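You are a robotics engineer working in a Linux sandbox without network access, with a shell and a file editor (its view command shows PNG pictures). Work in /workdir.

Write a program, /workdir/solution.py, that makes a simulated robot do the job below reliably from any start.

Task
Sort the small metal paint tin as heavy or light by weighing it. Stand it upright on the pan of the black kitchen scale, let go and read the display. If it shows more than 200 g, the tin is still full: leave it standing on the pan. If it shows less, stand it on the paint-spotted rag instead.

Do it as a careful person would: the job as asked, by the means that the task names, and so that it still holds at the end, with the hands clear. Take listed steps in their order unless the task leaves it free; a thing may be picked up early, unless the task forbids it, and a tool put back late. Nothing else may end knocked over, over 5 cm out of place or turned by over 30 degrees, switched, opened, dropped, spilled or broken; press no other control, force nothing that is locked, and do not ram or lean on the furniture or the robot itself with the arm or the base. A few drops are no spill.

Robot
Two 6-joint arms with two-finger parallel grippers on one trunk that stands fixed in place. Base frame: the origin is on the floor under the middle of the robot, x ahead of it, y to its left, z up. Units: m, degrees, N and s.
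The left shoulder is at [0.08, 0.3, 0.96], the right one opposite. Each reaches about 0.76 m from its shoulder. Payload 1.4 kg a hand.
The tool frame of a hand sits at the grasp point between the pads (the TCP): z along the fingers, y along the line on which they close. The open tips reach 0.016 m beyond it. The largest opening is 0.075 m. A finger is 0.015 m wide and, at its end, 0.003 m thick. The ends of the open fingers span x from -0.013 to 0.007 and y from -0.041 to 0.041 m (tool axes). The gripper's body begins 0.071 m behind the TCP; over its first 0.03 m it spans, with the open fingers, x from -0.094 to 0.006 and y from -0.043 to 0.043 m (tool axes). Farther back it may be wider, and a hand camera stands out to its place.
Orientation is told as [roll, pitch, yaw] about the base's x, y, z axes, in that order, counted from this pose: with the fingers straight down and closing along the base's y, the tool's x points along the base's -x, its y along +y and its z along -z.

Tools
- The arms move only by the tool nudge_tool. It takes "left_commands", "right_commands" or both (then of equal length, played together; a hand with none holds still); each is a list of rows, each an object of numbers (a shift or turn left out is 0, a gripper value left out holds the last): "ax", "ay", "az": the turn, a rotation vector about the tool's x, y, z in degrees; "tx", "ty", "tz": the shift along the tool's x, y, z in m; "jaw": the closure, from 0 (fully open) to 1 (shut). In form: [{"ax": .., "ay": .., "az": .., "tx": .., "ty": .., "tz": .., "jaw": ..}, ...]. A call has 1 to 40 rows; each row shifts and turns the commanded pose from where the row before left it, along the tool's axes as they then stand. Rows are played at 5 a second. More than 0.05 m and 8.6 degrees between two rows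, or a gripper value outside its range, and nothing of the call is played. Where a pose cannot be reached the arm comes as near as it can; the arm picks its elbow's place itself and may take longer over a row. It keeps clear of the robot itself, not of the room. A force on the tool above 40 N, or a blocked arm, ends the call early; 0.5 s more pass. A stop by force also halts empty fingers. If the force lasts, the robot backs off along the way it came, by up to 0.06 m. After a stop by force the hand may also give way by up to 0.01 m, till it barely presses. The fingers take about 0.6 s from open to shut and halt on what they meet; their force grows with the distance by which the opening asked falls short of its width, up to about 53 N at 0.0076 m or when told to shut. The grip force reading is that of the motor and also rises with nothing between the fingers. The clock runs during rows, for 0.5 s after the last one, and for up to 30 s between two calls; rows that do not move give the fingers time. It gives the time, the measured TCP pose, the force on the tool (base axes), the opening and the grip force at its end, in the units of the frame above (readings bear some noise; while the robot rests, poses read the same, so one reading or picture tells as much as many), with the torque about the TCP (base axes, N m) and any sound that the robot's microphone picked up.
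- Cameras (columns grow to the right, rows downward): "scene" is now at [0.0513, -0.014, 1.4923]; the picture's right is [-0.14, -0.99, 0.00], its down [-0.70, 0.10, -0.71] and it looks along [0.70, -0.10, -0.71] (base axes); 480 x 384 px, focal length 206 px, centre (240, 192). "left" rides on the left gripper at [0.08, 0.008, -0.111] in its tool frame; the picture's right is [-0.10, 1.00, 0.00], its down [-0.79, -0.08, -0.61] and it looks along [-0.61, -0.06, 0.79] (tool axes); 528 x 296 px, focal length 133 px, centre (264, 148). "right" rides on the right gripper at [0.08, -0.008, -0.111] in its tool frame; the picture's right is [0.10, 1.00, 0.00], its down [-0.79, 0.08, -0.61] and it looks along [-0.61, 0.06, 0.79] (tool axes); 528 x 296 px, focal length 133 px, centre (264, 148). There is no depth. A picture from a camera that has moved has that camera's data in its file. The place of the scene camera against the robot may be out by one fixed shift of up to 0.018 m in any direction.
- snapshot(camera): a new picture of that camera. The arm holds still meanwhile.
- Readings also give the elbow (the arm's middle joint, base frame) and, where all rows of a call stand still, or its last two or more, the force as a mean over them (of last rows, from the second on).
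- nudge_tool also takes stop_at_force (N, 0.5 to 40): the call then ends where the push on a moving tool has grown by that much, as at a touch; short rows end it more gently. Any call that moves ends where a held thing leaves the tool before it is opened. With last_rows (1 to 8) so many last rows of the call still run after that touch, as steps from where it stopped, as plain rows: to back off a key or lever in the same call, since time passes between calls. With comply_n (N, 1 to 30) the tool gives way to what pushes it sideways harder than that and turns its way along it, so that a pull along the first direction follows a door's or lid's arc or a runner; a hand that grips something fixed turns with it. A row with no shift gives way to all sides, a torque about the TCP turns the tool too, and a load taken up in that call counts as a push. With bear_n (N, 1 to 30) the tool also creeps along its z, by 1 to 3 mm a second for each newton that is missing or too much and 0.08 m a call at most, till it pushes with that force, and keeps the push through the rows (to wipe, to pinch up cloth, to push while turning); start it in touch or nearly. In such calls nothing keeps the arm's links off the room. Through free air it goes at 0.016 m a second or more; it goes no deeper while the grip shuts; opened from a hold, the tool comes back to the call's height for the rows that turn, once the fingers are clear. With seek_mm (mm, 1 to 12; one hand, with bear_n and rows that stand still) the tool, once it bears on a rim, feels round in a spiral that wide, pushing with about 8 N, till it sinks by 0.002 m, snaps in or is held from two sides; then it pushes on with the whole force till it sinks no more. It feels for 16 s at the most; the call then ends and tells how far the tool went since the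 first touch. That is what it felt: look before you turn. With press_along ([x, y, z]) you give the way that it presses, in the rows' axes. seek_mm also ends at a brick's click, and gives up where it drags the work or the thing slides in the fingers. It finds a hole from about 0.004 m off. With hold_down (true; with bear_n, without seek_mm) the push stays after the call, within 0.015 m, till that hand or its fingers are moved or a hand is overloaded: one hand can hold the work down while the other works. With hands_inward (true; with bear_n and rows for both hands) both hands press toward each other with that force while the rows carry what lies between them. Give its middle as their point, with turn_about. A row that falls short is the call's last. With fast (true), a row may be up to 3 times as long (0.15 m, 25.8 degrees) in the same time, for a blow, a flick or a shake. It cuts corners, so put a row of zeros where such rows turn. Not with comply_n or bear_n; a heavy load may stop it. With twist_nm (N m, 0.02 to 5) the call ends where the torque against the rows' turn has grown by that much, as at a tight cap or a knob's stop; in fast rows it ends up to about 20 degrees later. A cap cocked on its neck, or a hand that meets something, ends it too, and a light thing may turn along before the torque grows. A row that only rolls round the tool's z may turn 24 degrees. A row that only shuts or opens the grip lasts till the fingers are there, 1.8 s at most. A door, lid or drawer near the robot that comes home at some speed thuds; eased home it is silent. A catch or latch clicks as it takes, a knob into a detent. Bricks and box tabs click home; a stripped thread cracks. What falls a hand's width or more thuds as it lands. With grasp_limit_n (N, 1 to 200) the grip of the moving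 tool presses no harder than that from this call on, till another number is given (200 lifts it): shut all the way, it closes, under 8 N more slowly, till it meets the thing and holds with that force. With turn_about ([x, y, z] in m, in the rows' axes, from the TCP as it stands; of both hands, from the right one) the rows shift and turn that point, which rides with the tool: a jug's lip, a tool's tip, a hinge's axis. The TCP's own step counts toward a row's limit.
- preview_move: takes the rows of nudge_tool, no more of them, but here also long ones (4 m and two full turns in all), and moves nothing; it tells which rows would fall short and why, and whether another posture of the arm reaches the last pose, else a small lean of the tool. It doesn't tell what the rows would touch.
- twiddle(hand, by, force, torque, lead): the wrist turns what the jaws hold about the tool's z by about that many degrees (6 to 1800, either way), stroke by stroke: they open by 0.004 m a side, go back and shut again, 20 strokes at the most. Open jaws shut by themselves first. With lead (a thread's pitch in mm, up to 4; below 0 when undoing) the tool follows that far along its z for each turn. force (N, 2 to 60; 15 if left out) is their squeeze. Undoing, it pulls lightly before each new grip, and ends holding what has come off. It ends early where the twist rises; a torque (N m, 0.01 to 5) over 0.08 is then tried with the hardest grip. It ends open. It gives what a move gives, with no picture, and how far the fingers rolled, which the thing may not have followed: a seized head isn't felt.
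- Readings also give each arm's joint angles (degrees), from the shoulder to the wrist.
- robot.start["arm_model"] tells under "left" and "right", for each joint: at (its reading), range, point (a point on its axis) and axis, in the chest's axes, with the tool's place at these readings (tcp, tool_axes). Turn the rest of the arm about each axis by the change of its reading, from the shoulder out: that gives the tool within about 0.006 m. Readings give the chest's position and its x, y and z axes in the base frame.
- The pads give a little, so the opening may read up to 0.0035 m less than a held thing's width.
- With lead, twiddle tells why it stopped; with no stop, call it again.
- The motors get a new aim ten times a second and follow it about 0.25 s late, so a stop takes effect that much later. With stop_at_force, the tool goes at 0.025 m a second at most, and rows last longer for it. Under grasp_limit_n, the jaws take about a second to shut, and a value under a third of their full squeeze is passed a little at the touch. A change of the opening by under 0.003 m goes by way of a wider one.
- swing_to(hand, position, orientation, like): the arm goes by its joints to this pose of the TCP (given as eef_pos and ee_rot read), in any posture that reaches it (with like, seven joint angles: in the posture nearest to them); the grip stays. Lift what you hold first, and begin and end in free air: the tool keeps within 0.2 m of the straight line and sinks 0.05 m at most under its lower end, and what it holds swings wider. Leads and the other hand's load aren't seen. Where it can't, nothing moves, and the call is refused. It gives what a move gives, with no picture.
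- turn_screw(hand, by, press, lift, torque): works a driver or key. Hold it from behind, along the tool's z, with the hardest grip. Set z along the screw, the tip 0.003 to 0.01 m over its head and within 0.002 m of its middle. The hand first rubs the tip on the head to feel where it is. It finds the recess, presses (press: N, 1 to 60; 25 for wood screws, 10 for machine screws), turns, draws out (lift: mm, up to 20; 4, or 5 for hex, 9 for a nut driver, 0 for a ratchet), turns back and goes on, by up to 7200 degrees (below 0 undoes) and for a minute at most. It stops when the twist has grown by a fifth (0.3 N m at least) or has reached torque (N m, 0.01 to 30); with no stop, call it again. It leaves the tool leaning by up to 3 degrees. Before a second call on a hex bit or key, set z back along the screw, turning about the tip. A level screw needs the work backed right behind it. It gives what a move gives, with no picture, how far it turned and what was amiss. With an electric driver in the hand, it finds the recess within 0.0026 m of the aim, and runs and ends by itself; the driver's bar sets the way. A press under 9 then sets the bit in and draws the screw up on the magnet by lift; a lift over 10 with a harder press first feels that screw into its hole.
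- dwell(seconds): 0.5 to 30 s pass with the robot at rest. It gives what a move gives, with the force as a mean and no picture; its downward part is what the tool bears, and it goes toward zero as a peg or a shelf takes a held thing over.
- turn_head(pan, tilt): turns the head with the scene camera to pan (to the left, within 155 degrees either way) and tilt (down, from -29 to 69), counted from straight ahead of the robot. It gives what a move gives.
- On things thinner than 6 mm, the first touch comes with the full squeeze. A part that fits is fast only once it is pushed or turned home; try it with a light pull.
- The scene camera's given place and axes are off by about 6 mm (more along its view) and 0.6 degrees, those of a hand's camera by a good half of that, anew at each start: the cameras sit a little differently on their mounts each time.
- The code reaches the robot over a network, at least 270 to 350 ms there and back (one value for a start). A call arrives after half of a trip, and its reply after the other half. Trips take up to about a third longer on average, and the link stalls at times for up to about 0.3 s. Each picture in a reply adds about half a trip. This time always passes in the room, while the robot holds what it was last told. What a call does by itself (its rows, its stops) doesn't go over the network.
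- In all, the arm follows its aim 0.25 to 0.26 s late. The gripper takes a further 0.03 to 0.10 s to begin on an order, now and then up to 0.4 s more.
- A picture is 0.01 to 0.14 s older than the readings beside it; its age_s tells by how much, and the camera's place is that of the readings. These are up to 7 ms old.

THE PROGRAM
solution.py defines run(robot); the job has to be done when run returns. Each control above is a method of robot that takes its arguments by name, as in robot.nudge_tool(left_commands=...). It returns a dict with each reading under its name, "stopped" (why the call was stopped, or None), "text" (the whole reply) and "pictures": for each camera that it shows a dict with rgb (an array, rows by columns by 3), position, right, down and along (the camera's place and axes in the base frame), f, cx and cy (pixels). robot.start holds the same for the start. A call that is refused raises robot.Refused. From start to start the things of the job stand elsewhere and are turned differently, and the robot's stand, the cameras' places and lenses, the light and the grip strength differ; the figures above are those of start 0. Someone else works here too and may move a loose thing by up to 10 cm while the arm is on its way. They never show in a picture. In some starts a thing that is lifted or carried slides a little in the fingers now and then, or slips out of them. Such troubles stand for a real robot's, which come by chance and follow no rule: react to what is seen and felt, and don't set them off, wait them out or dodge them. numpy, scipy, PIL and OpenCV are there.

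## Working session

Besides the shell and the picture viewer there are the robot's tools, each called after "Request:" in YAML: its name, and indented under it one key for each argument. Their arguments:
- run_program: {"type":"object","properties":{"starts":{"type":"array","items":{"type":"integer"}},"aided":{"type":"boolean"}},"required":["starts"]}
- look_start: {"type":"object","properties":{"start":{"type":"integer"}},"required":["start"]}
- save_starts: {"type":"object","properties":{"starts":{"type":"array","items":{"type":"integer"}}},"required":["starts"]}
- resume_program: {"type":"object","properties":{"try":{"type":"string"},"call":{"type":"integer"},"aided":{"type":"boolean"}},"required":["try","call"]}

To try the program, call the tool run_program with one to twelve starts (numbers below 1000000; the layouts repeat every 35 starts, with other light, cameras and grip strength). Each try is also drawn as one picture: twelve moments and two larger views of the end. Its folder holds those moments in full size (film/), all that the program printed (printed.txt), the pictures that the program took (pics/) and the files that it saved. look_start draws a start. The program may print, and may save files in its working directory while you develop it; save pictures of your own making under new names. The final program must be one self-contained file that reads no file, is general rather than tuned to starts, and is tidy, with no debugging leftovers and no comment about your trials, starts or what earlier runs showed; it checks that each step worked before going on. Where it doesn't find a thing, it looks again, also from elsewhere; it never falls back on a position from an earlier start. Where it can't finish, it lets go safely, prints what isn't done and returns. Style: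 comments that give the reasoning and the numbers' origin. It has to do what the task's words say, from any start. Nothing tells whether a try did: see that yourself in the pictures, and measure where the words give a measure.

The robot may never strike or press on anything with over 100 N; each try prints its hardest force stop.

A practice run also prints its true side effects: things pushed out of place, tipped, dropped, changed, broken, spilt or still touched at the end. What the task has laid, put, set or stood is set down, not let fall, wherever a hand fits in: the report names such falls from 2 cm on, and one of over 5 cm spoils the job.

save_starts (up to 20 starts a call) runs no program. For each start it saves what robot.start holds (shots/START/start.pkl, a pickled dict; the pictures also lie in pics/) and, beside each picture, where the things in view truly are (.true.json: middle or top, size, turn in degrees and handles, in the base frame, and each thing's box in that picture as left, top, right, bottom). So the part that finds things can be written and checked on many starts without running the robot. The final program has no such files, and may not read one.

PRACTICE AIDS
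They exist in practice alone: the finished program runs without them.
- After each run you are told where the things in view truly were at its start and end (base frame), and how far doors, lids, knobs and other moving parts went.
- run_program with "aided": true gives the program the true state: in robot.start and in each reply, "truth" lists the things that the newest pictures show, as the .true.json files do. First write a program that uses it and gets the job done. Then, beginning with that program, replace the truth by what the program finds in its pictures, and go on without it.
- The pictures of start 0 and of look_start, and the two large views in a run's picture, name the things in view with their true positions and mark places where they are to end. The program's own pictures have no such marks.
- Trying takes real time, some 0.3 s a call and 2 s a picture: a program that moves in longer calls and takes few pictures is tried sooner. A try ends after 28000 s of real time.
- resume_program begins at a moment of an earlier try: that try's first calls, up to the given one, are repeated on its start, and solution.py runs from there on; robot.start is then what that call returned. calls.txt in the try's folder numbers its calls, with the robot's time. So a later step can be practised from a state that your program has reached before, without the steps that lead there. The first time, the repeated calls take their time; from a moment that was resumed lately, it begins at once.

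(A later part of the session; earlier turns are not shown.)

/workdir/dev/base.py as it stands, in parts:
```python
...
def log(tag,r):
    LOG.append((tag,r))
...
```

Request:
run_program:
  starts: [1,2,4,6,9,11,14,15]
  aided: true

```text
start 1: the program ran to its end; ended at 47 s after 32 calls; force stops 0; side effects: none; picture: runs/006_start1/film.png
truly, at the start (base frame, m): small enamel tin middle [0.609, 0.094, 0.905], turned 142.0 degrees; kitchen scale pan top [0.587, -0.14, 0.888], turned -90.0 degrees; measuring jug middle [0.549, 0.38, 0.942], turned 90.0 degrees; paint palette middle [0.549, 0.2, 0.875], turned 0.0 degrees; kitchen scale middle [0.569, -0.14, 0.879], turned -90.0 degrees; painted sheet middle [0.63, -0.46, 0.87], its own corners [[0.696, -0.57, 0.87], [0.711, -0.36, 0.871], [0.564, -0.35, 0.87], [0.549, -0.56, 0.87]], 100% lying open; lid middle [0.609, 0.094, 0.943], turned 142.0 degrees; left cupboard door middle [0.509, 0.299, 0.491], turned to 0.0 degrees (shut 0.0, open 108.0)
truly, at the end (base frame, m): small enamel tin middle [0.609, 0.094, 0.905], turned 142.0 degrees; kitchen scale pan top [0.587, -0.14, 0.888], turned -90.0 degrees; kitchen scale tare button middle [0.483, -0.195, 0.889], slid to -0.0 (shut 0.0, open 0.002); measuring jug middle [0.549, 0.38, 0.942], turned 90.0 degrees; paint palette middle [0.549, 0.2, 0.875], turned 0.0 degrees; kitchen scale middle [0.569, -0.14, 0.879], turned -90.0 degrees; lid middle [0.609, 0.094, 0.943], turned 142.0 degrees; painted sheet middle [0.63, -0.46, 0.87], its own corners [[0.696, -0.57, 0.87], [0.711, -0.36, 0.871], [0.564, -0.35, 0.87], [0.549, -0.56, 0.87]], 100% lying open
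truly, parts that move: left cupboard door turns from 0 (shut) to 108 (open) degrees: 0 at the start, 0 to 0 on the way, 0 at the end; kitchen scale tare button slides from 0 (shut) to 2 (open) mm: -0 at the start, -0 to -0 on the way, -0 at the end
39.9, 31.1, 0.0, 63.9, 33.8, 90.6, 0.4] None []
     err mm [-0.6  1.1 12. ] rot [-0.5 -1.3 -0.4]
scale2 t 20.8 p [ 0.5425 -0.1043  1.0274] [-0.2, -51.3, -40.0] F [-6.8, 4.8, -1.7] w 0.075 0.1 [39.9, 57.7, 0.0, 19.9, 51.1, 89.8, 0.0] None ['left hand out of reach, approached as far as the arm can: row 3 (row 3: the arm is stretched; short by 0.02 m and 0.0 degrees)']
     err mm [-13.8  10.1   9.4] rot [ 0.3 -1.3  0.1]
back t 23.1 p [ 0.4721 -0.0434  1.0198] [0.2, -48.1, -39.9] F [5.2, -4.1, 2.4] w 0.075 0.1 [39.9, 25.8, 0.0, 74.5, 31.6, 90.1, 0.0] None []
     err mm [ 0.2  0.5 -8.2] rot [-0.2  1.9  0. ]
ready t 26.8 p [0.3535 0.3008 1.0323] [-0.6, -45.7, 0.3] F [2.2, -1.2, 1.6] w 0.075 0.0 [-0.6, -26.4, 0.0, 122.2, 38.5, 89.2, -0.2] None []
     err mm [3.5 0.8 2.3] rot [ 0.4 -0.7 -0.2]
above t 30.3 p [0.5066 0.0151 1.0345] [-0.1, -57.2, 34.9] F [-0.6, -0.1, -0.4] w 0.075 0.0 [35.3, 21.3, 0.0, 83.4, 18.0, 90.5, 0.3] None []
     err mm [ 3.2 -3.1  4.5] rot [ 0.7 -0.2  0.4]
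mid t 32.3 p [0.5269 0.0378 0.9659] [-0.2, -57.7, 36.2] F [-0.2, -0.4, 1.6] w 0.075 0.0 [35.9, 29.7, 0.0, 87.3, 5.3, 90.0, -0.2] None []
     err mm [-0.9  2.1  5.9] rot [-0.2 -0.7 -0.3]
near t 34.3 p [0.5569 0.058  0.9277] [-0.1, -56.8, 36.1] F [-4.0, -3.9, -0.3] w 0.075 0.1 [35.7, 40.5, 0.0, 78.1, 4.6, 89.8, -0.2] None []
     err mm [-3.4 -1.  -2.3] rot [-0.3  0.2 -0.2]
back t 36.1 p [0.5299 0.0356 0.9401] [0.4, -55.6, 35.4] F [4.1, 3.0, -0.1] w 0.075 0.1 [35.4, 32.5, 0.0, 87.5, 4.4, 89.7, 0.0] None []
     err mm [ 2.1 -0.1 -9.9] rot [-0.2  1.4  0.2]
back t 37.9 p [0.5023 0.0177 1.0252] [0.0, -56.9, 35.7] F [0.8, 0.2, -1.6] w 0.075 0.1 [35.7, 21.2, 0.0, 85.6, 16.3, 90.0, 0.0] None []
     err mm [-1.1 -0.5 -4.8] rot [-0.   0.1 -0. ]
scale t 40.4 p [ 0.4723 -0.1731  1.0366] [0.1, -57.8, 16.6] F [1.1, 0.6, 0.7] w 0.075 0.0 [17.3, -4.3, 0.0, 112.9, 13.6, 90.4, 0.4] None []
     err mm [0.1 1.8 8.6] rot [ 0.1 -0.8  0.2]
scale2 t 42.4 p [ 0.5434 -0.1511  1.0174] [0.1, -57.4, 16.6] F [-4.3, -1.7, -1.2] w 0.075 0.1 [17.2, 12.5, 0.0, 99.0, 11.2, 90.4, 0.4] None []
     err mm [-5.3  0.5 -0.6] rot [ 0.1 -0.4  0.2]
back t 44.7 p [ 0.4506 -0.1846  1.0305] [0.4, -57.3, 16.6] F [3.1, 1.2, 1.5] w 0.075 0.2 [16.2, -9.3, 0.0, 118.3, 13.6, 89.3, -0.2] None []
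     err mm [ 7.1 -1.   2.5] rot [-0.2 -0.3  0.2]
ready t 47.0 p [ 0.3478 -0.3009  1.0312] [-0.1, -44.7, 0.1] F [0.9, 0.1, -1.2] w 0.075 0.0 [-0.3, -26.9, 0.0, 122.1, 40.1, 89.8, -0.3] None []
     err mm [-2.2 -0.9  1.2] rot [ 0.   0.3 -0.1]

start 2: the program ran to its end; ended at 28 s after 18 calls; force stops 0; side effects: none; picture: runs/006_start2/film.png
truly, at the start (base frame, m): small enamel tin middle [0.678, 0.141, 0.905], turned -156.0 degrees; kitchen scale pan top [0.637, -0.04, 0.888], turned -90.0 degrees; paint palette middle [0.599, 0.3, 0.875], turned 0.0 degrees; painted sheet middle [0.63, -0.36, 0.87], its own corners [[0.696, -0.47, 0.87], [0.711, -0.26, 0.871], [0.564, -0.25, 0.87], [0.549, -0.46, 0.87]], 100% lying open; kitchen scale tare button middle [0.533, -0.095, 0.889], slid to -0.0 (shut 0.0, open 0.002); measuring jug middle [0.599, 0.48, 0.942], turned 90.0 degrees; lid middle [0.678, 0.141, 0.943], turned -156.0 degrees; kitchen scale middle [0.619, -0.04, 0.879], turned -90.0 degrees; top drawer middle [0.694, -0.52, 0.744], slid to 0.0 (shut 0.0, open 0.445); left cupboard door middle [0.509, 0.399, 0.491], turned to 0.0 degrees (shut 0.0, open 108.0)
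truly, at the end (base frame, m): small enamel tin middle [0.678, 0.141, 0.905], turned -156.0 degrees; kitchen scale pan top [0.637, -0.04, 0.888], turned -90.0 degrees; paint palette middle [0.599, 0.3, 0.875], turned 0.0 degrees; kitchen scale tare button middle [0.533, -0.095, 0.889], slid to -0.0 (shut 0.0, open 0.002); measuring jug middle [0.599, 0.48, 0.942], turned 90.0 degrees; painted sheet middle [0.63, -0.36, 0.87], its own corners [[0.696, -0.47, 0.87], [0.711, -0.26, 0.871], [0.564, -0.25, 0.87], [0.549, -0.46, 0.87]], 100% lying open; lid middle [0.678, 0.141, 0.943], turned -156.0 degrees; kitchen scale middle [0.619, -0.04, 0.879], turned -90.0 degrees
truly, parts that move: kitchen scale tare button slides from 0 (shut) to 2 (open) mm: -0 at the start, -0 to -0 on the way, -0 at the end; top drawer slides from 0 (shut) to 445 (open) mm: 0 at the start, 0 to 0 on the way, 0 at the end; left cupboard door turns from 0 (shut) to 108 (open) degrees: 0 at the start, 0 to 0 on the way, 0 at the end
ready t 2.1 p [0.3502 0.2992 1.0293] [0.2, -44.5, -0.1] F [1.7, 1.1, 0.4] w 0.075 0.1 [0.3, -26.2, 0.0, 122.1, 39.6, 90.3, 0.1] None []
     err mm [ 0.2 -0.8 -0.7] rot [-0.1  0.5  0.1]
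ready t 4.4 p [ 0.3506 -0.3011  1.0307] [-0.1, -44.7, 0.1] F [4.1, 0.5, 4.0] w 0.0749 0.1 [-0.2, -26.3, 0.0, 121.9, 39.7, 89.9, -0.2] None []
     err mm [ 0.6 -1.1  0.7] rot [ 0.   0.3 -0.1]
above t 9.1 p [0.5514 0.1768 1.0356] [-0.4, -51.3, -13.5] F [-4.9, 2.2, -2.6] w 0.075 0.1 [14.1, 16.4, 0.0, 85.8, 26.6, 90.0, 0.4] None []
     err mm [-0.7  3.4  5.6] rot [-0.3 -1.3 -0.6]
mid t 11.3 p [0.5817 0.1658 0.9636] [0.3, -49.7, -15.0] F [-0.2, 0.6, 1.3] w 0.075 0.1 [14.4, 26.0, 0.0, 88.0, 16.2, 89.9, -0.4] None []
     err mm [ 0.5 -0.1  3.6] rot [0.1 0.3 0.4]
near t 13.4 p [0.6167 0.1564 0.925 ] [0.3, -49.3, -14.9] F [-10.1, 2.7, -0.8] w 0.075 0.1 [14.5, 36.2, 0.0, 80.9, 13.5, 90.0, -0.2] None []
     err mm [-3.2  0.4 -5. ] rot [0.1 0.7 0.3]
back t 15.6 p [0.5838 0.1642 0.9428] [0.2, -49.2, -14.8] F [0.4, 0.5, -0.7] w 0.075 0.0 [14.5, 27.8, 0.0, 89.9, 13.1, 90.0, -0.1] None []
     err mm [ 2.6 -1.7 -7.2] rot [0.1 0.8 0.2]
back t 17.5 p [0.5507 0.1741 1.0262] [0.2, -50.0, -14.7] F [0.0, -0.5, -2.0] w 0.075 0.1 [14.4, 17.3, 0.0, 85.8, 26.8, 89.9, -0.2] None []
     err mm [-1.4  0.7 -3.8] rot [ 0.  -0.   0.2]
scale t 19.7 p [0.5326 0.0206 1.0414] [-0.3, -51.5, -29.7] F [-5.5, 2.9, -2.9] w 0.075 0.0 [30.7, 26.5, 0.0, 70.6, 31.4, 90.5, 0.6] None []
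     err mm [-1.  -0.3 13.4] rot [-0.3 -1.5 -0.5]
scale2 t 22.0 p [ 0.6042 -0.0209  1.0286] [0.1, -51.9, -30.5] F [-8.3, 4.3, -1.0] w 0.075 0.1 [30.6, 57.2, 0.0, 21.1, 49.8, 90.1, 0.0] None []
     err mm [ 1.7 -1.2 10.6] rot [-0.1 -1.9 -0. ]
back t 24.5 p [0.5067 0.0357 1.0055] [-0.2, -45.6, -30.6] F [9.6, -5.5, 3.7] w 0.075 0.1 [30.5, 23.7, 0.0, 79.3, 31.5, 89.8, -0.1] None []
     err mm [ -1.1  -0.5 -22.5] rot [0.3 4.4 0.1]
ready t 27.7 p [0.3527 0.3026 1.0347] [-1.5, -47.3, 0.9] F [2.8, -0.9, 2.4] w 0.075 0.0 [-1.6, -27.8, 0.0, 123.2, 37.3, 87.9, -0.5] None []
     err mm [2.7 2.6 4.7] rot [ 0.9 -2.3 -0.6]

start 4: the program ran to its end; ended at 40 s after 27 calls; force stops 0; side effects: none; picture: runs/006_start4/film.png
truly, at the start (base frame, m): small enamel tin middle [0.507, 0.09, 0.905], turned 114.0 degrees; kitchen scale pan top [0.688, -0.159, 0.888], turned -90.0 degrees; kitchen scale tare button middle [0.584, -0.214, 0.889], slid to -0.0 (shut 0.0, open 0.002); lid middle [0.507, 0.09, 0.943], turned 114.0 degrees; painted sheet middle [0.63, -0.41, 0.87], its own corners [[0.696, -0.52, 0.87], [0.711, -0.31, 0.871], [0.564, -0.3, 0.87], [0.549, -0.51, 0.87]], 100% lying open; measuring jug middle [0.65, 0.361, 0.942], turned 90.0 degrees; paint palette middle [0.65, 0.181, 0.875], turned 0.0 degrees; kitchen scale middle [0.67, -0.159, 0.879], turned -90.0 degrees; left cupboard door middle [0.509, 0.349, 0.491], turned to 0.0 degrees (shut 0.0, open 108.0); top drawer middle [0.694, -0.57, 0.744], slid to 0.0 (shut 0.0, open 0.445)
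truly, at the end (base frame, m): small enamel tin middle [0.507, 0.09, 0.905], turned 114.0 degrees; kitchen scale pan top [0.688, -0.159, 0.888], turned -90.0 degrees; lid middle [0.507, 0.09, 0.943], turned 114.0 degrees; measuring jug middle [0.65, 0.361, 0.942], turned 90.0 degrees; painted sheet middle [0.63, -0.41, 0.87], its own corners [[0.696, -0.52, 0.87], [0.711, -0.31, 0.871], [0.564, -0.3, 0.87], [0.549, -0.51, 0.87]], 100% lying open; paint palette middle [0.65, 0.181, 0.875], turned 0.0 degrees; kitchen scale middle [0.67, -0.159, 0.879], turned -90.0 degrees
truly, parts that move: kitchen scale tare button slides from 0 (shut) to 2 (open) mm: -0 at the start, -0 to -0 on the way, -0 at the end; left cupboard door turns from 0 (shut) to 108 (open) degrees: 0 at the start, 0 to 0 on the way, 0 at the end; top drawer slides from 0 (shut) to 445 (open) mm: 0 at the start, 0 to 0 on the way, 0 at the end; right cupboard door turns from 0 (shut) to 108 (open) degrees: 0 at the start, 0 to 0 on the way, 0 at the end
mm [ 3.8 -5.8  8.8] rot [ 0.3 -1.2  0.2]
near t 12.7 p [0.4452 0.1176 0.9207] [0.1, -49.0, -25.5] F [-4.2, 1.6, -0.3] w 0.075 0.0 [25.4, 5.9, 0.0, 124.0, 1.1, 90.0, -0.1] None []
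     err mm [-7.5  2.1 -9.3] rot [0.2 1.  0.2]
back t 14.7 p [0.425  0.1293 0.9518] [0.1, -50.9, -25.0] F [2.3, -2.6, 1.2] w 0.075 0.1 [25.1, -2.8, 0.0, 126.5, 5.3, 90.1, 0.1] None []
     err mm [ 8.5 -3.2  1.8] rot [-0.2 -0.9 -0.1]
back t 16.3 p [0.3866 0.1484 1.0241] [-0.2, -49.3, -24.8] F [-0.8, -0.3, -2.4] w 0.075 0.0 [24.8, -14.4, 0.0, 118.5, 26.5, 89.8, 0.0] None []
     err mm [-2.7  3.1 -5.9] rot [-0.1  0.7 -0.2]
ready t 18.6 p [0.3528 0.2987 1.0365] [-0.2, -45.5, -0.1] F [3.9, -1.2, 3.3] w 0.075 0.1 [0.1, -26.3, 0.0, 121.0, 39.7, 89.8, 0.0] None []
     err mm [ 2.8 -1.3  6.5] rot [ 0.3 -0.5  0.1]
above t 21.9 p [ 4.0840e-01 -2.0000e-04  1.0331e+00] [-0.2, -50.6, 40.3] F [-1.3, -1.8, -0.5] w 0.075 0.0 [40.9, 6.4, 0.0, 97.9, 25.0, 90.6, 0.4] None []
     err mm [-0.6 -4.7  3.1] rot [ 0.8 -0.6  0.5]
mid t 24.0 p [0.4346 0.027  0.9655] [-0.4, -50.6, 41.6] F [-0.8, -0.7, 2.1] w 0.075 0.0 [41.2, 16.5, 0.0, 101.4, 11.6, 90.0, -0.3] None []
     err mm [3.  2.7 5.5] rot [ 0.  -0.6 -0.3]
near t 26.0 p [0.4582 0.0486 0.9238] [0.0, -49.3, 41.5] F [-4.4, -3.3, 0.6] w 0.075 0.0 [41.1, 26.4, 0.0, 96.4, 7.9, 89.8, -0.2] None []
     err mm [-3.6 -2.  -6.2] rot [-0.3  0.7 -0.3]
back t 28.0 p [0.4344 0.029  0.9463] [0.1, -49.9, 41.2] F [5.3, 4.3, 0.9] w 0.075 0.0 [41.3, 18.2, 0.0, 103.1, 8.8, 90.0, 0.1] None []
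     err mm [ 2.8  4.7 -3.7] rot [-0.2  0.1 -0.1]
back t 29.8 p [0.4079 0.0035 1.0254] [0.1, -49.5, 41.0] F [2.0, 1.9, -0.7] w 0.075 0.0 [41.1, 7.7, 0.0, 97.5, 25.3, 90.0, 0.1] None []
     err mm [-1.1 -1.  -4.6] rot [-0.   0.5  0.1]
scale t 32.7 p [ 0.5692 -0.1843  1.0381] [0.7, -51.4, 12.5] F [-6.1, -1.0, -4.2] w 0.075 0.0 [12.6, 20.0, 0.0, 80.5, 28.1, 89.3, 0.0] None []
     err mm [-1.7  1.  10.1] rot [-0.6 -1.4  0.1]
scale2 t 34.9 p [ 0.6471 -0.1692  1.0132] [0.1, -49.4, 12.5] F [-13.2, -3.0, -5.7] w 0.075 0.0 [12.6, 43.2, 0.0, 48.9, 38.6, 90.0, 0.0] None []
     err mm [-1.9 -1.4 -4.8] rot [0.  0.6 0.1]
back t 37.3 p [ 0.5437 -0.1896  1.025 ] [0.0, -48.9, 12.6] F [7.3, 2.3, 0.2] w 0.075 0.1 [12.9, 15.8, 0.0, 87.5, 27.8, 90.2, 0.2] None []
     err mm [ 2.1  2.3 -3. ] rot [0.  1.1 0. ]
ready t 40.0 p [ 0.3541 -0.3006  1.0329] [0.0, -46.2, -0.3] F [2.3, 2.0, 1.9] w 0.075 0.0 [-0.1, -26.7, 0.0, 122.4, 38.1, 90.1, 0.1] None []
     err mm [ 4.1 -0.6  2.9] rot [ 0.2 -1.2  0.2]

start 6: the program ran to its end; ended at 41 s after 27 calls; force stops 0; side effects: none; picture: runs/006_start6/film.png
truly, at the start (base frame, m): small enamel tin middle [0.608, -0.075, 0.905], turned 95.0 degrees; kitchen scale pan top [0.688, -0.218, 0.888], turned -90.0 degrees; kitchen scale tare button middle [0.584, -0.273, 0.889], slid to -0.0 (shut 0.0, open 0.002); measuring jug middle [0.65, 0.302, 0.942], turned 90.0 degrees; painted sheet middle [0.63, -0.46, 0.87], its own corners [[0.696, -0.57, 0.87], [0.711, -0.36, 0.871], [0.564, -0.35, 0.87], [0.549, -0.56, 0.87]], 100% lying open; kitchen scale middle [0.67, -0.218, 0.879], turned -90.0 degrees; paint palette middle [0.65, 0.122, 0.875], turned 0.0 degrees; lid middle [0.608, -0.075, 0.943], turned 95.0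 degrees; left cupboard door middle [0.509, 0.299, 0.491], turned to 0.0 degrees (shut 0.0, open 108.0)
truly, at the end (base frame, m): small enamel tin middle [0.608, -0.075, 0.905], turned 95.0 degrees; kitchen scale pan top [0.688, -0.218, 0.888], turned -90.0 degrees; measuring jug middle [0.65, 0.302, 0.942], turned 90.0 degrees; lid middle [0.608, -0.075, 0.943], turned 95.0 degrees; painted sheet middle [0.63, -0.46, 0.87], its own corners [[0.696, -0.57, 0.87], [0.711, -0.36, 0.871], [0.564, -0.35, 0.87], [0.549, -0.56, 0.87]], 100% lying open; kitchen scale middle [0.67, -0.218, 0.879], turned -90.0 degrees; paint palette middle [0.65, 0.122, 0.875], turned 0.0 degrees
truly, parts that move: kitchen scale tare button slides from 0 (shut) to 2 (open) mm: -0 at the start, -0 to -0 on the way, -0 at the end; left cupboard door turns from 0 (shut) to 108 (open) degrees: 0 at the start, 0 to 0 on the way, 0 at the end; right cupboard door turns from 0 (shut) to 108 (open) degrees: 0 at the start, 0 to 0 on the way, 0 at the end
0.  -0.9  0.1]
near t 14.1 p [ 0.5547 -0.0417  0.9249] [-0.1, -56.4, -34.6] F [-6.8, 3.1, -0.3] w 0.0747 0.0 [34.6, 38.4, 0.0, 82.2, 3.0, 89.9, 0.0] None []
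     err mm [-3.8 -0.6 -5.1] rot [0.3 0.6 0.1]
back t 16.1 p [ 0.5279 -0.0169  0.9393] [-0.4, -56.2, -34.1] F [3.9, -4.1, -0.1] w 0.0747 0.1 [33.9, 29.7, 0.0, 92.5, 1.6, 89.5, -0.1] None []
     err mm [  2.4   1.6 -10.7] rot [ 0.2  0.8 -0.2]
back t 18.0 p [ 0.5041 -0.0022  1.0275] [-0.1, -56.6, -34.4] F [1.0, -0.1, -1.5] w 0.0747 0.1 [34.2, 19.6, 0.0, 86.9, 16.8, 89.7, -0.2] None []
     err mm [ 3.4 -0.6 -2.5] rot [0.1 0.4 0. ]
ready t 21.5 p [0.3488 0.2985 1.0355] [-0.7, -46.6, 0.6] F [1.4, -1.5, 1.3] w 0.0747 0.0 [0.2, -28.1, 0.0, 122.8, 38.7, 89.9, 0.5] None []
     err mm [-1.2 -1.5  5.5] rot [ 0.3 -1.6 -0.4]
above t 24.1 p [ 0.484  -0.1264  1.0275] [0.4, -50.0, 21.5] F [-3.9, -0.8, -1.4] w 0.0749 0.1 [22.3, 6.6, 0.0, 98.6, 24.8, 90.2, 0.5] None []
     err mm [-3.7 -2.  -2.5] rot [ 0.2 -0.   0.5]
mid t 26.3 p [ 0.5212 -0.11    0.9662] [-0.2, -50.7, 22.5] F [1.0, 0.5, 3.1] w 0.0749 0.2 [22.4, 16.7, 0.0, 101.0, 11.6, 90.1, -0.1] None []
     err mm [5.7 3.  6.2] rot [ 0.1 -0.7 -0.1]
near t 28.3 p [ 0.549  -0.0984  0.9236] [-0.2, -49.3, 22.7] F [-5.2, -1.0, 0.5] w 0.0749 0.1 [22.4, 26.3, 0.0, 96.7, 7.7, 89.9, -0.2] None []
     err mm [-3.5 -0.6 -6.4] rot [-0.1  0.7 -0.2]
back t 30.4 p [ 0.5208 -0.1101  0.9492] [-0.2, -50.5, 22.7] F [5.8, 3.3, -0.5] w 0.0749 0.1 [22.4, 17.7, 0.0, 103.6, 8.2, 89.9, -0.2] None []
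     err mm [ 5.3  2.9 -0.8] rot [-0.1 -0.5 -0.2]
back t 32.0 p [ 0.4857 -0.1265  1.0231] [-0.1, -49.3, 22.7] F [0.0, 0.1, -2.5] w 0.0749 0.1 [22.1, 7.4, 0.0, 98.4, 24.9, 89.7, -0.3] None []
     err mm [-2.  -2.1 -6.9] rot [-0.2  0.7 -0.2]
scale t 34.1 p [ 0.5658 -0.2312  1.0394] [0.1, -50.9, 7.5] F [-6.5, -0.7, -3.2] w 0.0749 0.2 [7.8, 17.7, 0.0, 83.0, 28.5, 90.1, 0.2] None []
     err mm [-3.2  2.3 11.4] rot [-0.1 -0.9 -0. ]
scale2 t 36.3 p [ 0.65   -0.2268  1.018 ] [0.2, -50.2, 7.0] F [-13.8, -1.0, -5.1] w 0.0749 0.0 [7.0, 40.0, 0.0, 53.9, 36.0, 89.8, 0.0] None []
     err mm [ 1.7 -3.6  0. ] rot [ 0.1 -0.2  0.3]
back t 38.7 p [ 0.5414 -0.2361  1.0224] [0.2, -48.7, 7.2] F [4.3, -0.6, 1.5] w 0.0749 0.0 [7.6, 13.5, 0.0, 90.9, 26.9, 90.1, 0.2] None []
     err mm [ 2.1  1.3 -5.6] rot [-0.   1.3  0.2]
ready t 41.1 p [ 0.3514 -0.3009  1.0317] [-0.3, -46.2, 0.4] F [1.9, 0.5, 2.4] w 0.0749 0.1 [-0.2, -27.3, 0.0, 123.1, 38.1, 89.9, -0.4] None []
     err mm [ 1.4 -0.9  1.7] rot [ 0.  -1.2 -0.3]

start 9: the program ran to its end; ended at 41 s after 27 calls; force stops 0; side effects: none; picture: runs/006_start9/film.png
truly, at the start (base frame, m): small enamel tin middle [0.679, 0.052, 0.905], turned -43.0 degrees; kitchen scale pan top [0.688, -0.139, 0.888], turned -90.0 degrees; kitchen scale tare button middle [0.584, -0.194, 0.889], slid to -0.0 (shut 0.0, open 0.002); painted sheet middle [0.63, -0.41, 0.87], its own corners [[0.696, -0.52, 0.87], [0.711, -0.31, 0.871], [0.564, -0.3, 0.87], [0.549, -0.51, 0.87]], 100% lying open; measuring jug middle [0.65, 0.381, 0.942], turned 90.0 degrees; paint palette middle [0.65, 0.201, 0.875], turned 0.0 degrees; kitchen scale middle [0.67, -0.139, 0.879], turned -90.0 degrees; lid middle [0.679, 0.052, 0.943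], turned -43.0 degrees; left cupboard door middle [0.509, 0.349, 0.491], turned to 0.0 degrees (shut 0.0, open 108.0); top drawer middle [0.694, -0.57, 0.744], slid to 0.0 (shut 0.0, open 0.445)
truly, at the end (base frame, m): small enamel tin middle [0.679, 0.052, 0.905], turned -43.0 degrees; kitchen scale pan top [0.688, -0.139, 0.888], turned -90.0 degrees; kitchen scale tare button middle [0.584, -0.194, 0.889], slid to -0.0 (shut 0.0, open 0.002); measuring jug middle [0.65, 0.381, 0.942], turned 90.0 degrees; painted sheet middle [0.63, -0.41, 0.87], its own corners [[0.696, -0.52, 0.87], [0.711, -0.31, 0.871], [0.564, -0.3, 0.87], [0.549, -0.51, 0.87]], 100% lying open; paint palette middle [0.65, 0.201, 0.875], turned 0.0 degrees; kitchen scale middle [0.67, -0.139, 0.879], turned -90.0 degrees; lid middle [0.679, 0.052, 0.943], turned -43.0 degrees
truly, parts that move: kitchen scale tare button slides from 0 (shut) to 2 (open) mm: -0 at the start, -0 to -0 on the way, -0 at the end; left cupboard door turns from 0 (shut) to 108 (open) degrees: 0 at the start, 0 to 0 on the way, 0 at the end; top drawer slides from 0 (shut) to 445 (open) mm: 0 at the start, 0 to 0 on the way, 0 at the end
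r mm [ 2.3 -2.   6.7] rot [-0.1 -0.7  0. ]
near t 13.5 p [0.6198 0.0743 0.9253] [-0.1, -56.5, -22.2] F [-5.0, 2.0, 0.4] w 0.0748 0.0 [21.9, 38.8, 0.0, 81.2, 3.5, 89.6, -0.2] None []
     err mm [-3.5 -0.  -4.7] rot [0.4 0.5 0.2]
back t 15.4 p [0.5882 0.0871 0.9404] [0.0, -56.0, -22.3] F [1.0, -0.4, -0.2] w 0.0748 0.0 [21.9, 30.6, 0.0, 90.6, 2.8, 89.7, -0.2] None []
     err mm [ 2.  -2.1 -9.6] rot [0.4 1.  0.3]
back t 17.2 p [0.5571 0.1016 1.026 ] [0.3, -56.9, -22.1] F [-1.2, 0.9, -2.5] w 0.0748 0.1 [21.8, 19.0, 0.0, 88.3, 15.7, 90.0, -0.2] None []
     err mm [-1.2  1.3 -4. ] rot [-0.1  0.1  0.1]
ready t 20.2 p [0.3527 0.3    1.0355] [-0.6, -46.5, 0.8] F [2.3, -0.5, 2.3] w 0.0748 0.0 [-0.1, -27.2, 0.0, 122.3, 38.4, 89.9, 0.4] None []
     err mm [2.7 0.  5.5] rot [ 0.  -1.5 -0.6]
above t 23.9 p [ 0.5651 -0.0145  1.0344] [0.2, -57.9, 29.1] F [-6.3, -3.7, -2.7] w 0.0749 0.1 [29.5, 29.0, 0.0, 72.8, 20.3, 90.2, 0.2] None []
     err mm [-0.9 -2.2  4.4] rot [ 0.2 -0.9  0.3]
mid t 26.0 p [0.5913 0.002  0.9582] [0.2, -56.3, 29.3] F [-3.3, -1.5, -0.4] w 0.0749 0.1 [29.6, 39.0, 0.0, 73.2, 11.5, 90.0, 0.2] None []
     err mm [-0.8 -0.6 -1.8] rot [0.1 0.7 0.2]
near t 27.9 p [0.628  0.025  0.9349] [-0.4, -57.9, 30.2] F [-6.4, -5.6, -0.9] w 0.0749 0.0 [29.8, 50.4, 0.0, 59.8, 11.9, 90.1, -0.2] None []
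     err mm [1.2 2.7 4.9] rot [-0.1 -0.9 -0.3]
back t 29.9 p [0.5919 0.0042 0.9374] [-0.1, -55.7, 30.1] F [-0.2, 0.5, -1.8] w 0.0749 0.1 [29.7, 40.7, 0.0, 74.7, 8.9, 89.7, -0.2] None []
     err mm [ -0.2   1.6 -12.6] rot [-0.3  1.3 -0.3]
back t 31.7 p [ 0.5655 -0.0123  1.0264] [0.3, -56.8, 29.7] F [2.6, 2.1, -0.4] w 0.0749 0.1 [29.5, 30.1, 0.0, 72.3, 20.8, 89.6, -0.1] None []
     err mm [-0.5 -0.  -3.6] rot [-0.4  0.2 -0. ]
scale t 33.9 p [ 0.572  -0.1683  1.0322] [0.2, -57.2, 14.1] F [4.1, 1.4, 0.5] w 0.0749 0.1 [14.4, 17.4, 0.0, 89.2, 16.3, 90.1, 0.2] None []
     err mm [0.2 0.5 4.2] rot [ 0.  -0.2  0.2]
scale2 t 36.0 p [ 0.646  -0.1497  1.0283] [0.3, -58.3, 14.0] F [-8.0, -1.2, -2.4] w 0.0749 0.2 [14.4, 35.1, 0.0, 65.0, 21.5, 90.0, 0.2] None []
     err mm [-3.3 -0.8 10.3] rot [ 0.  -1.3  0.2]
back t 38.4 p [ 0.5451 -0.1751  1.0213] [0.2, -55.9, 14.1] F [2.8, 1.4, 1.3] w 0.0749 0.0 [14.5, 12.2, 0.0, 97.3, 14.6, 90.1, 0.2] None []
     err mm [ 2.4  1.2 -6.7] rot [0.  1.1 0.2]
ready t 41.0 p [ 0.3529 -0.302   1.0344] [0.2, -46.4, -0.5] F [4.0, 1.4, 3.2] w 0.0749 0.1 [-0.5, -27.0, 0.0, 122.4, 38.3, 89.8, 0.0] None []
     err mm [ 2.9 -2.   4.4] rot [ 0.2 -1.4  0.3]

start 11: the program ran to its end; ended at 27 s after 18 calls; force stops 0; side effects: none; picture: runs/006_start11/film.png
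truly, at the start (base frame, m): small enamel tin middle [0.578, 0.208, 0.905], turned 99.0 degrees; kitchen scale pan top [0.688, 0.016, 0.888], turned -90.0 degrees; lid middle [0.578, 0.208, 0.943], turned 99.0 degrees; painted sheet middle [0.63, -0.36, 0.87], its own corners [[0.696, -0.47, 0.87], [0.711, -0.26, 0.871], [0.564, -0.25, 0.87], [0.549, -0.46, 0.87]], 100% lying open; paint palette middle [0.65, 0.356, 0.875], turned 0.0 degrees; kitchen scale tare button middle [0.584, -0.039, 0.889], slid to -0.0 (shut 0.0, open 0.002); measuring jug middle [0.65, 0.537, 0.942], turned 90.0 degrees; kitchen scale middle [0.67, 0.016, 0.879], turned -90.0 degrees; top drawer middle [0.694, -0.52, 0.744], slid to 0.0 (shut 0.0, open 0.445); left cupboard door middle [0.509, 0.399, 0.491], turned to 0.0 degrees (shut 0.0, open 108.0)
truly, at the end (base frame, m): small enamel tin middle [0.578, 0.208, 0.905], turned 99.0 degrees; kitchen scale pan top [0.688, 0.016, 0.888], turned -90.0 degrees; lid middle [0.578, 0.208, 0.943], turned 99.0 degrees; painted sheet middle [0.63, -0.36, 0.87], its own corners [[0.696, -0.47, 0.87], [0.711, -0.26, 0.871], [0.564, -0.25, 0.87], [0.549, -0.46, 0.87]], 100% lying open; paint palette middle [0.65, 0.356, 0.875], turned 0.0 degrees; kitchen scale tare button middle [0.584, -0.039, 0.889], slid to -0.0 (shut 0.0, open 0.002); measuring jug middle [0.65, 0.537, 0.942], turned 90.0 degrees
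truly, parts that move: kitchen scale tare button slides from 0 (shut) to 2 (open) mm: -0 at the start, -0 to -0 on the way, -0 at the end; top drawer slides from 0 (shut) to 445 (open) mm: 0 at the start, 0 to 0 on the way, 0 at the end; left cupboard door turns from 0 (shut) to 108 (open) degrees: 0 at the start, 0 to 0 on the way, 0 at the end
ready t 2.1 p [0.3503 0.3007 1.0292] [0.1, -44.7, -0.2] F [0.9, -0.9, 1.9] w 0.0748 0.1 [-0.2, -26.4, 0.0, 122.2, 39.4, 89.8, -0.3] None []
     err mm [ 0.3  0.7 -0.8] rot [0.  0.3 0.1]
ready t 4.6 p [ 0.3506 -0.2995  1.0298] [-0.1, -45.1, 0.2] F [1.7, 0.1, 0.5] w 0.0747 0.0 [0.1, -26.6, 0.0, 122.5, 39.0, 90.0, -0.1] None []
     err mm [ 0.6  0.5 -0.2] rot [-0.  -0.1 -0.1]
above t 8.6 p [0.4465 0.2323 1.0298] [0.1, -50.0, -9.6] F [-0.7, 1.3, 0.1] w 0.0748 0.0 [10.1, -7.8, 0.0, 112.3, 25.4, 90.5, 0.4] None []
     err mm [-3.5  1.6 -0.2] rot [-0.5  0.  -0.3]
mid t 10.7 p [0.4838 0.2247 0.9665] [-0.3, -50.9, -9.9] F [0.2, 0.0, 1.8] w 0.0748 0.0 [10.0, 2.2, 0.0, 118.1, 8.8, 89.8, 0.1] None []
     err mm [ 4.3 -0.8  6.5] rot [ 0.2 -0.9 -0.1]
near t 12.7 p [0.5158 0.2198 0.9243] [0.1, -49.3, -10.2] F [-4.6, 0.8, -0.2] w 0.0748 0.2 [10.0, 12.9, 0.0, 115.0, 2.9, 90.0, -0.2] None []
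     err mm [-3.1  1.3 -5.7] rot [-0.   0.7  0.1]
back t 14.7 p [0.4859 0.2241 0.9493] [0.3, -50.1, -10.5] F [4.7, -0.8, 1.2] w 0.0748 0.1 [10.1, 4.2, 0.0, 119.5, 6.2, 90.0, -0.3] None []
     err mm [ 6.4 -1.4 -0.7] rot [ 0.  -0.1  0.3]
back t 16.3 p [0.4471 0.2311 1.0255] [0.2, -49.4, -10.4] F [-0.5, -0.6, -2.4] w 0.0748 0.0 [10.1, -7.1, 0.0, 112.4, 25.4, 89.9, -0.2] None []
     err mm [-2.9  0.4 -4.5] rot [0.1 0.6 0.2]
scale t 19.0 p [0.579  0.0664 1.0421] [0.0, -51.2, -23.6] F [-6.6, 2.3, -4.3] w 0.0748 0.1 [24.4, 32.3, 0.0, 61.4, 35.1, 90.6, 0.5] None []
     err mm [ 0.3  1.  14.1] rot [-0.6 -1.2 -0.5]
scale2 t 21.1 p [0.6351 0.0396 1.0329] [-0.2, -52.4, -24.0] F [-7.9, 4.5, -2.4] w 0.0748 0.0 [24.4, 56.4, 0.0, 22.0, 49.2, 90.1, 0.2] None ['left hand out of reach, approached as far as the arm can: row 3 (row 3: the arm is stretched; short by 0.02 m and 0.0 degrees)']
     err mm [-16.5   7.1  14.9] rot [-0.1 -2.4 -0.2]
back t 23.4 p [0.5501 0.077  1.0073] [-0.2, -46.2, -24.8] F [8.9, -3.9, 2.9] w 0.0748 0.1 [24.3, 27.9, 0.0, 73.1, 32.8, 89.5, -0.3] None []
     err mm [ -1.2  -0.8 -20.7] rot [0.5 3.8 0.3]
ready t 26.6 p [0.3508 0.2996 1.037 ] [-0.4, -46.9, 0.6] F [1.7, -1.8, 2.4] w 0.0748 0.0 [0.0, -27.9, 0.0, 122.6, 38.5, 90.1, 0.4] None []
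     err mm [ 0.8 -0.4  7. ] rot [-0.  -1.9 -0.4]

start 14: the program ran to its end; ended at 49 s after 32 calls; force stops 0; side effects: none; picture: runs/006_start14/film.png
truly, at the start (base frame, m): small enamel tin middle [0.668, 0.06, 0.905], turned 124.0 degrees; kitchen scale pan top [0.639, -0.09, 0.888], turned -90.0 degrees; kitchen scale tare button middle [0.535, -0.145, 0.889], slid to -0.0 (shut 0.0, open 0.002); paint palette middle [0.601, 0.25, 0.875], turned 0.0 degrees; measuring jug middle [0.601, 0.43, 0.942], turned 90.0 degrees; painted sheet middle [0.68, -0.41, 0.87], its own corners [[0.746, -0.52, 0.87], [0.761, -0.31, 0.871], [0.614, -0.3, 0.87], [0.599, -0.51, 0.87]], 100% lying open; kitchen scale middle [0.621, -0.09, 0.879], turned -90.0 degrees; lid middle [0.668, 0.06, 0.943], turned 124.0 degrees; left cupboard door middle [0.559, 0.349, 0.491], turned to 0.0 degrees (shut 0.0, open 108.0)
truly, at the end (base frame, m): small enamel tin middle [0.668, 0.06, 0.905], turned 124.0 degrees; kitchen scale pan top [0.639, -0.09, 0.888], turned -90.0 degrees; kitchen scale tare button middle [0.535, -0.145, 0.889], slid to -0.0 (shut 0.0, open 0.002); measuring jug middle [0.601, 0.43, 0.942], turned 90.0 degrees; paint palette middle [0.601, 0.25, 0.875], turned 0.0 degrees; kitchen scale middle [0.621, -0.09, 0.879], turned -90.0 degrees; painted sheet middle [0.68, -0.41, 0.87], its own corners [[0.746, -0.52, 0.87], [0.761, -0.31, 0.871], [0.614, -0.3, 0.87], [0.599, -0.51, 0.87]], 100% lying open; lid middle [0.668, 0.06, 0.943], turned 124.0 degrees
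truly, parts that move: kitchen scale tare button slides from 0 (shut) to 2 (open) mm: -0 at the start, -0 to -0 on the way, -0 at the end; left cupboard door turns from 0 (shut) to 108 (open) degrees: 0 at the start, 0 to 0 on the way, 0 at the end; right cupboard door turns from 0 (shut) to 108 (open) degrees: 0 at the start, 0 to 0 on the way, 0 at the end
34.1, 0.0, 58.6, 35.7, 89.8, 0.1] None []
     err mm [-1.1  1.  15.2] rot [ 0.2 -1.6 -0.2]
scale2 t 21.7 p [ 0.5807 -0.0519  1.0303] [-0.2, -51.2, -33.7] F [-1.7, 1.3, 0.0] w 0.0752 0.1 [34.0, 58.8, 0.0, 17.0, 53.0, 90.0, 0.2] None ['left hand out of reach, approached as far as the arm can: row 2 (row 2: the arm is stretched; short by 0.003 m and 0.0 degrees)']
     err mm [-25.1  15.8  12.3] rot [-0.  -1.2 -0.2]
back t 23.9 p [ 0.517  -0.0065  1.0192] [0.3, -49.0, -34.3] F [4.3, -3.5, 2.7] w 0.0752 0.0 [33.9, 28.6, 0.0, 71.0, 31.4, 90.0, -0.3] None []
     err mm [ 2.4 -0.3 -8.8] rot [-0.   1.   0.2]
ready t 27.4 p [0.3515 0.3003 1.0351] [0.5, -45.5, -0.2] F [1.4, -0.6, 2.1] w 0.0752 0.1 [0.2, -26.7, 0.0, 121.6, 39.6, 90.6, 0.0] None []
     err mm [1.5 0.3 5.1] rot [-0.4 -0.5  0.1]
above t 30.9 p [ 0.5571 -0.0086  1.0332] [-0.2, -57.8, 30.3] F [-6.9, -4.5, -2.7] w 0.075 0.0 [30.5, 28.0, 0.0, 74.5, 19.6, 90.4, 0.1] None []
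     err mm [ 1.  -2.4  3.2] rot [ 0.5 -0.8  0.2]
mid t 33.1 p [0.5807 0.0092 0.9627] [0.0, -56.8, 30.7] F [-1.2, -0.5, 0.8] w 0.075 0.0 [30.7, 37.1, 0.0, 75.6, 10.4, 90.0, 0.0] None []
     err mm [-1.3  0.1  2.7] rot [-0.1  0.2 -0. ]
near t 35.1 p [0.6172 0.0299 0.9294] [0.0, -57.3, 30.7] F [-6.4, -3.8, -1.0] w 0.075 0.0 [30.6, 49.1, 0.0, 63.0, 10.6, 90.0, 0.0] None []
     err mm [ 0.8  0.5 -0.6] rot [-0.1 -0.3 -0. ]
back t 37.1 p [0.5819 0.0099 0.9356] [0.0, -55.6, 30.7] F [5.4, 2.2, -0.1] w 0.075 0.0 [30.7, 39.4, 0.0, 77.2, 7.7, 90.0, 0.0] None []
     err mm [ -0.1   0.8 -14.4] rot [-0.1  1.4 -0. ]
back t 39.0 p [ 0.5554 -0.0064  1.0254] [0.1, -56.7, 30.7] F [-0.3, -0.3, -1.7] w 0.075 0.2 [30.6, 28.7, 0.0, 74.4, 20.1, 89.8, 0.0] None []
     err mm [-0.7 -0.2 -4.6] rot [-0.2  0.3 -0. ]
scale t 41.0 p [ 0.527  -0.1282  1.035 ] [0.4, -57.2, 19.9] F [0.8, 0.9, -0.2] w 0.075 0.2 [20.1, 10.4, 0.0, 97.3, 15.1, 89.9, 0.1] None []
     err mm [0.8 2.7 7. ] rot [-0.4 -0.2  0. ]
scale2 t 43.3 p [ 0.5992 -0.1063  1.0256] [0.1, -58.3, 19.8] F [-6.2, -1.4, -2.4] w 0.075 0.1 [19.7, 26.8, 0.0, 78.3, 16.5, 89.8, -0.1] None []
     err mm [-2.2 -2.7  7.6] rot [ 0.  -1.3  0.1]
back t 45.7 p [ 0.5002 -0.1397  1.0217] [0.0, -55.8, 19.9] F [0.9, 0.6, 0.4] w 0.075 0.1 [20.0, 5.2, 0.0, 105.3, 13.7, 90.1, 0.1] None []
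     err mm [ 2.2  1.4 -6.3] rot [0.  1.2 0. ]
ready t 48.4 p [ 0.3527 -0.3006  1.035 ] [0.3, -46.0, -0.2] F [2.5, 0.1, 2.8] w 0.075 0.0 [-0.4, -26.8, 0.0, 121.9, 38.9, 89.6, -0.1] None []
     err mm [ 2.7 -0.6  5. ] rot [-0.2 -1.   0.1]

start 15: the program ran to its end; ended at 26 s after 18 calls; force stops 0; side effects: none; picture: runs/006_start15/film.png
truly, at the start (base frame, m): small enamel tin middle [0.625, 0.234, 0.905], turned -147.0 degrees; kitchen scale pan top [0.688, 0.031, 0.888], turned -90.0 degrees; lid middle [0.625, 0.234, 0.943], turned -147.0 degrees; painted sheet middle [0.63, -0.21, 0.87], its own corners [[0.696, -0.32, 0.87], [0.711, -0.11, 0.871], [0.564, -0.1, 0.87], [0.549, -0.31, 0.87]], 100% lying open; paint palette middle [0.65, 0.371, 0.875], turned 0.0 degrees; kitchen scale tare button middle [0.584, -0.024, 0.889], slid to -0.0 (shut 0.0, open 0.002); top drawer middle [0.694, -0.37, 0.744], slid to 0.0 (shut 0.0, open 0.445); measuring jug middle [0.65, 0.551, 0.942], turned 90.0 degrees; kitchen scale middle [0.67, 0.031, 0.879], turned -90.0 degrees; second drawer middle [0.694, -0.37, 0.609], slid to 0.0 (shut 0.0, open 0.445); right cupboard door middle [0.509, 0.151, 0.491], turned to 0.0 degrees (shut 0.0, open 108.0)
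truly, at the end (base frame, m): small enamel tin middle [0.625, 0.234, 0.905], turned -147.0 degrees; kitchen scale pan top [0.688, 0.031, 0.888], turned -90.0 degrees; lid middle [0.625, 0.234, 0.943], turned -147.0 degrees; painted sheet middle [0.63, -0.21, 0.87], its own corners [[0.696, -0.32, 0.87], [0.711, -0.11, 0.871], [0.564, -0.1, 0.87], [0.549, -0.31, 0.87]], 100% lying open; paint palette middle [0.65, 0.371, 0.875], turned 0.0 degrees; kitchen scale tare button middle [0.584, -0.024, 0.889], slid to -0.0 (shut 0.0, open 0.002); measuring jug middle [0.65, 0.551, 0.942], turned 90.0 degrees; kitchen scale middle [0.67, 0.031, 0.879], turned -90.0 degrees
truly, parts that move: kitchen scale tare button slides from 0 (shut) to 2 (open) mm: -0 at the start, -0 to -0 on the way, -0 at the end; top drawer slides from 0 (shut) to 445 (open) mm: 0 at the start, 0 to 0 on the way, 0 at the end; second drawer slides from 0 (shut) to 445 (open) mm: 0 at the start, 0 to 0 on the way, 0 at the end; right cupboard door turns from 0 (shut) to 108 (open) degrees: 0 at the start, 0 to 0 on the way, 0 at the end
ready t 2.1 p [0.3483 0.3002 1.0275] [0.3, -44.4, 0.1] F [1.6, 0.4, 0.6] w 0.0749 0.0 [0.2, -26.7, 0.0, 122.7, 39.6, 90.4, 0.2] None []
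     err mm [-1.7  0.2 -2.5] rot [-0.4  0.6 -0.1]
ready t 4.4 p [ 0.3505 -0.2995  1.0317] [-0.4, -44.8, 0.4] F [1.7, -0.4, 1.3] w 0.0748 0.2 [0.3, -26.3, 0.0, 121.7, 39.9, 90.3, -0.1] None []
     err mm [0.5 0.5 1.7] rot [ 0.1  0.2 -0.3]
above t 8.7 p [0.4934 0.2532 1.0341] [-0.4, -50.5, -6.1] F [-3.9, 0.4, -2.1] w 0.0749 0.1 [6.0, 1.4, 0.0, 103.0, 25.1, 89.6, 0.0] None []
     err mm [-2.5  4.1  4.1] rot [-0.  -0.5 -0.4]
mid t 10.8 p [0.5312 0.2453 0.966 ] [-0.1, -50.9, -6.7] F [0.8, 0.7, 0.8] w 0.0749 0.1 [6.6, 11.5, 0.0, 107.7, 10.0, 89.8, -0.1] None []
     err mm [ 5.5 -0.3  6. ] rot [ 0.1 -0.9  0. ]
near t 12.7 p [0.5607 0.2388 0.9267] [-0.1, -49.0, -7.0] F [-4.2, 1.2, 0.1] w 0.0749 0.0 [6.9, 21.3, 0.0, 103.0, 6.6, 89.9, 0.0] None []
     err mm [-4.7 -2.2 -3.3] rot [0.4 1.  0.2]
back t 14.6 p [0.5302 0.2446 0.9466] [0.0, -49.8, -6.8] F [3.9, -1.3, -0.2] w 0.0749 0.1 [6.7, 13.1, 0.0, 109.6, 7.5, 89.8, -0.1] None []
     err mm [ 4.5 -1.  -3.4] rot [0.1 0.2 0.1]
back t 16.4 p [0.4935 0.248  1.0226] [0.1, -49.6, -6.7] F [0.3, 0.6, -2.2] w 0.0749 0.0 [6.9, 2.2, 0.0, 104.2, 24.0, 90.3, 0.1] None []
     err mm [-2.4 -1.1 -7.4] rot [-0.1  0.4  0. ]
scale t 18.9 p [0.5798 0.082  1.0402] [0.5, -51.6, -22.9] F [-5.5, 4.3, -2.2] w 0.0749 0.2 [22.9, 30.3, 0.0, 65.3, 32.8, 90.5, 0.0] None []
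     err mm [ 2.1  3.8 12.2] rot [-0.7 -1.6 -0.2]
scale2 t 20.8 p [0.637  0.0513 1.0294] [0.5, -51.2, -23.6] F [-5.3, 3.3, -1.0] w 0.0749 0.0 [23.4, 58.0, 0.0, 18.9, 52.0, 90.4, -0.1] None ['left hand out of reach, approached as far as the arm can: row 3 (row 3: the arm is stretched; short by 0.017 m and 0.0 degrees)']
     err mm [-14.2   4.6  11.4] rot [-0.2 -1.2  0.3]
back t 23.1 p [0.5477 0.0886 0.9996] [0.1, -45.7, -23.4] F [10.8, -4.7, 2.9] w 0.0749 0.1 [23.5, 26.6, 0.0, 76.4, 31.3, 90.2, 0.1] None []
     err mm [ -2.4  -1.5 -28.4] rot [0.1 4.3 0.1]
ready t 26.1 p [0.3526 0.2996 1.0386] [-1.8, -47.6, 1.0] F [1.9, -0.2, 1.0] w 0.0749 0.1 [-0.9, -28.1, 0.0, 122.7, 37.7, 88.3, 0.1] None []
     err mm [ 2.6 -0.4  8.6] rot [ 1.1 -2.6 -0.7]
```

```bash
cd /workdir; cat > dev/data.py <<'E'
import pickle,glob,sys,numpy as np,cv2
sys.path.insert(0,'/workdir/dev')
from base import rot_of
from ov import proj,poly,circle
def views(pattern,tags):
    for f in sorted(glob.glob(pattern),key=lambda s:(s.split('_start')[0],int(s.split('start')[1].split('/')[0]))):
        L=pickle.load(open(f,'rb')); T={}
        for tag,r in L:
            for t in r.get('truth',[]): T[t['name']]=t
            if r.get('left_eef_pos') is not None: last=r
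            if tag in tags:
                for c,p in r.get('pictures',{}).items():
                    yield dict(run=f.split('/')[-2],tag=tag,cam=c,pic=p,T=dict(T),last=last)
def grid(ims,cols,out):
    h=max(i.shape[0] for i in ims); w=max(i.shape[1] for i in ims)
    ims=[cv2.copyMakeBorder(i,0,h-i.shape[0],0,w-i.shape[1],0) for i in ims]
    while len(ims)%cols: ims.append(np.zeros_like(ims[0]))
    cv2.imwrite(out,np.vstack([np.hstack(ims[i:i+cols]) for i in range(0,len(ims),cols)]))
E
python3 - <<'E'
import sys; sys.path.insert(0,'/workdir/dev')
from data import *
ims=[]
for v in views('/workdir/runs/006_*/log.pkl',('above','mid','near')):
    im=v['pic']['rgb'][40:210,194:334,::-1]
    im=cv2.resize(im[::-1,::-1],None,fx=2.2,fy=2.2,interpolation=cv2.INTER_CUBIC)[:330]
    cv2.putText(im,v['run'][9:]+v['cam'][0]+' '+v['tag'],(3,15),0,0.5,(0,255,255),1); ims.append(im)
print(len(ims)); grid(ims[:30],6,'/workdir/view/a.png')
E
```

```text
39
```

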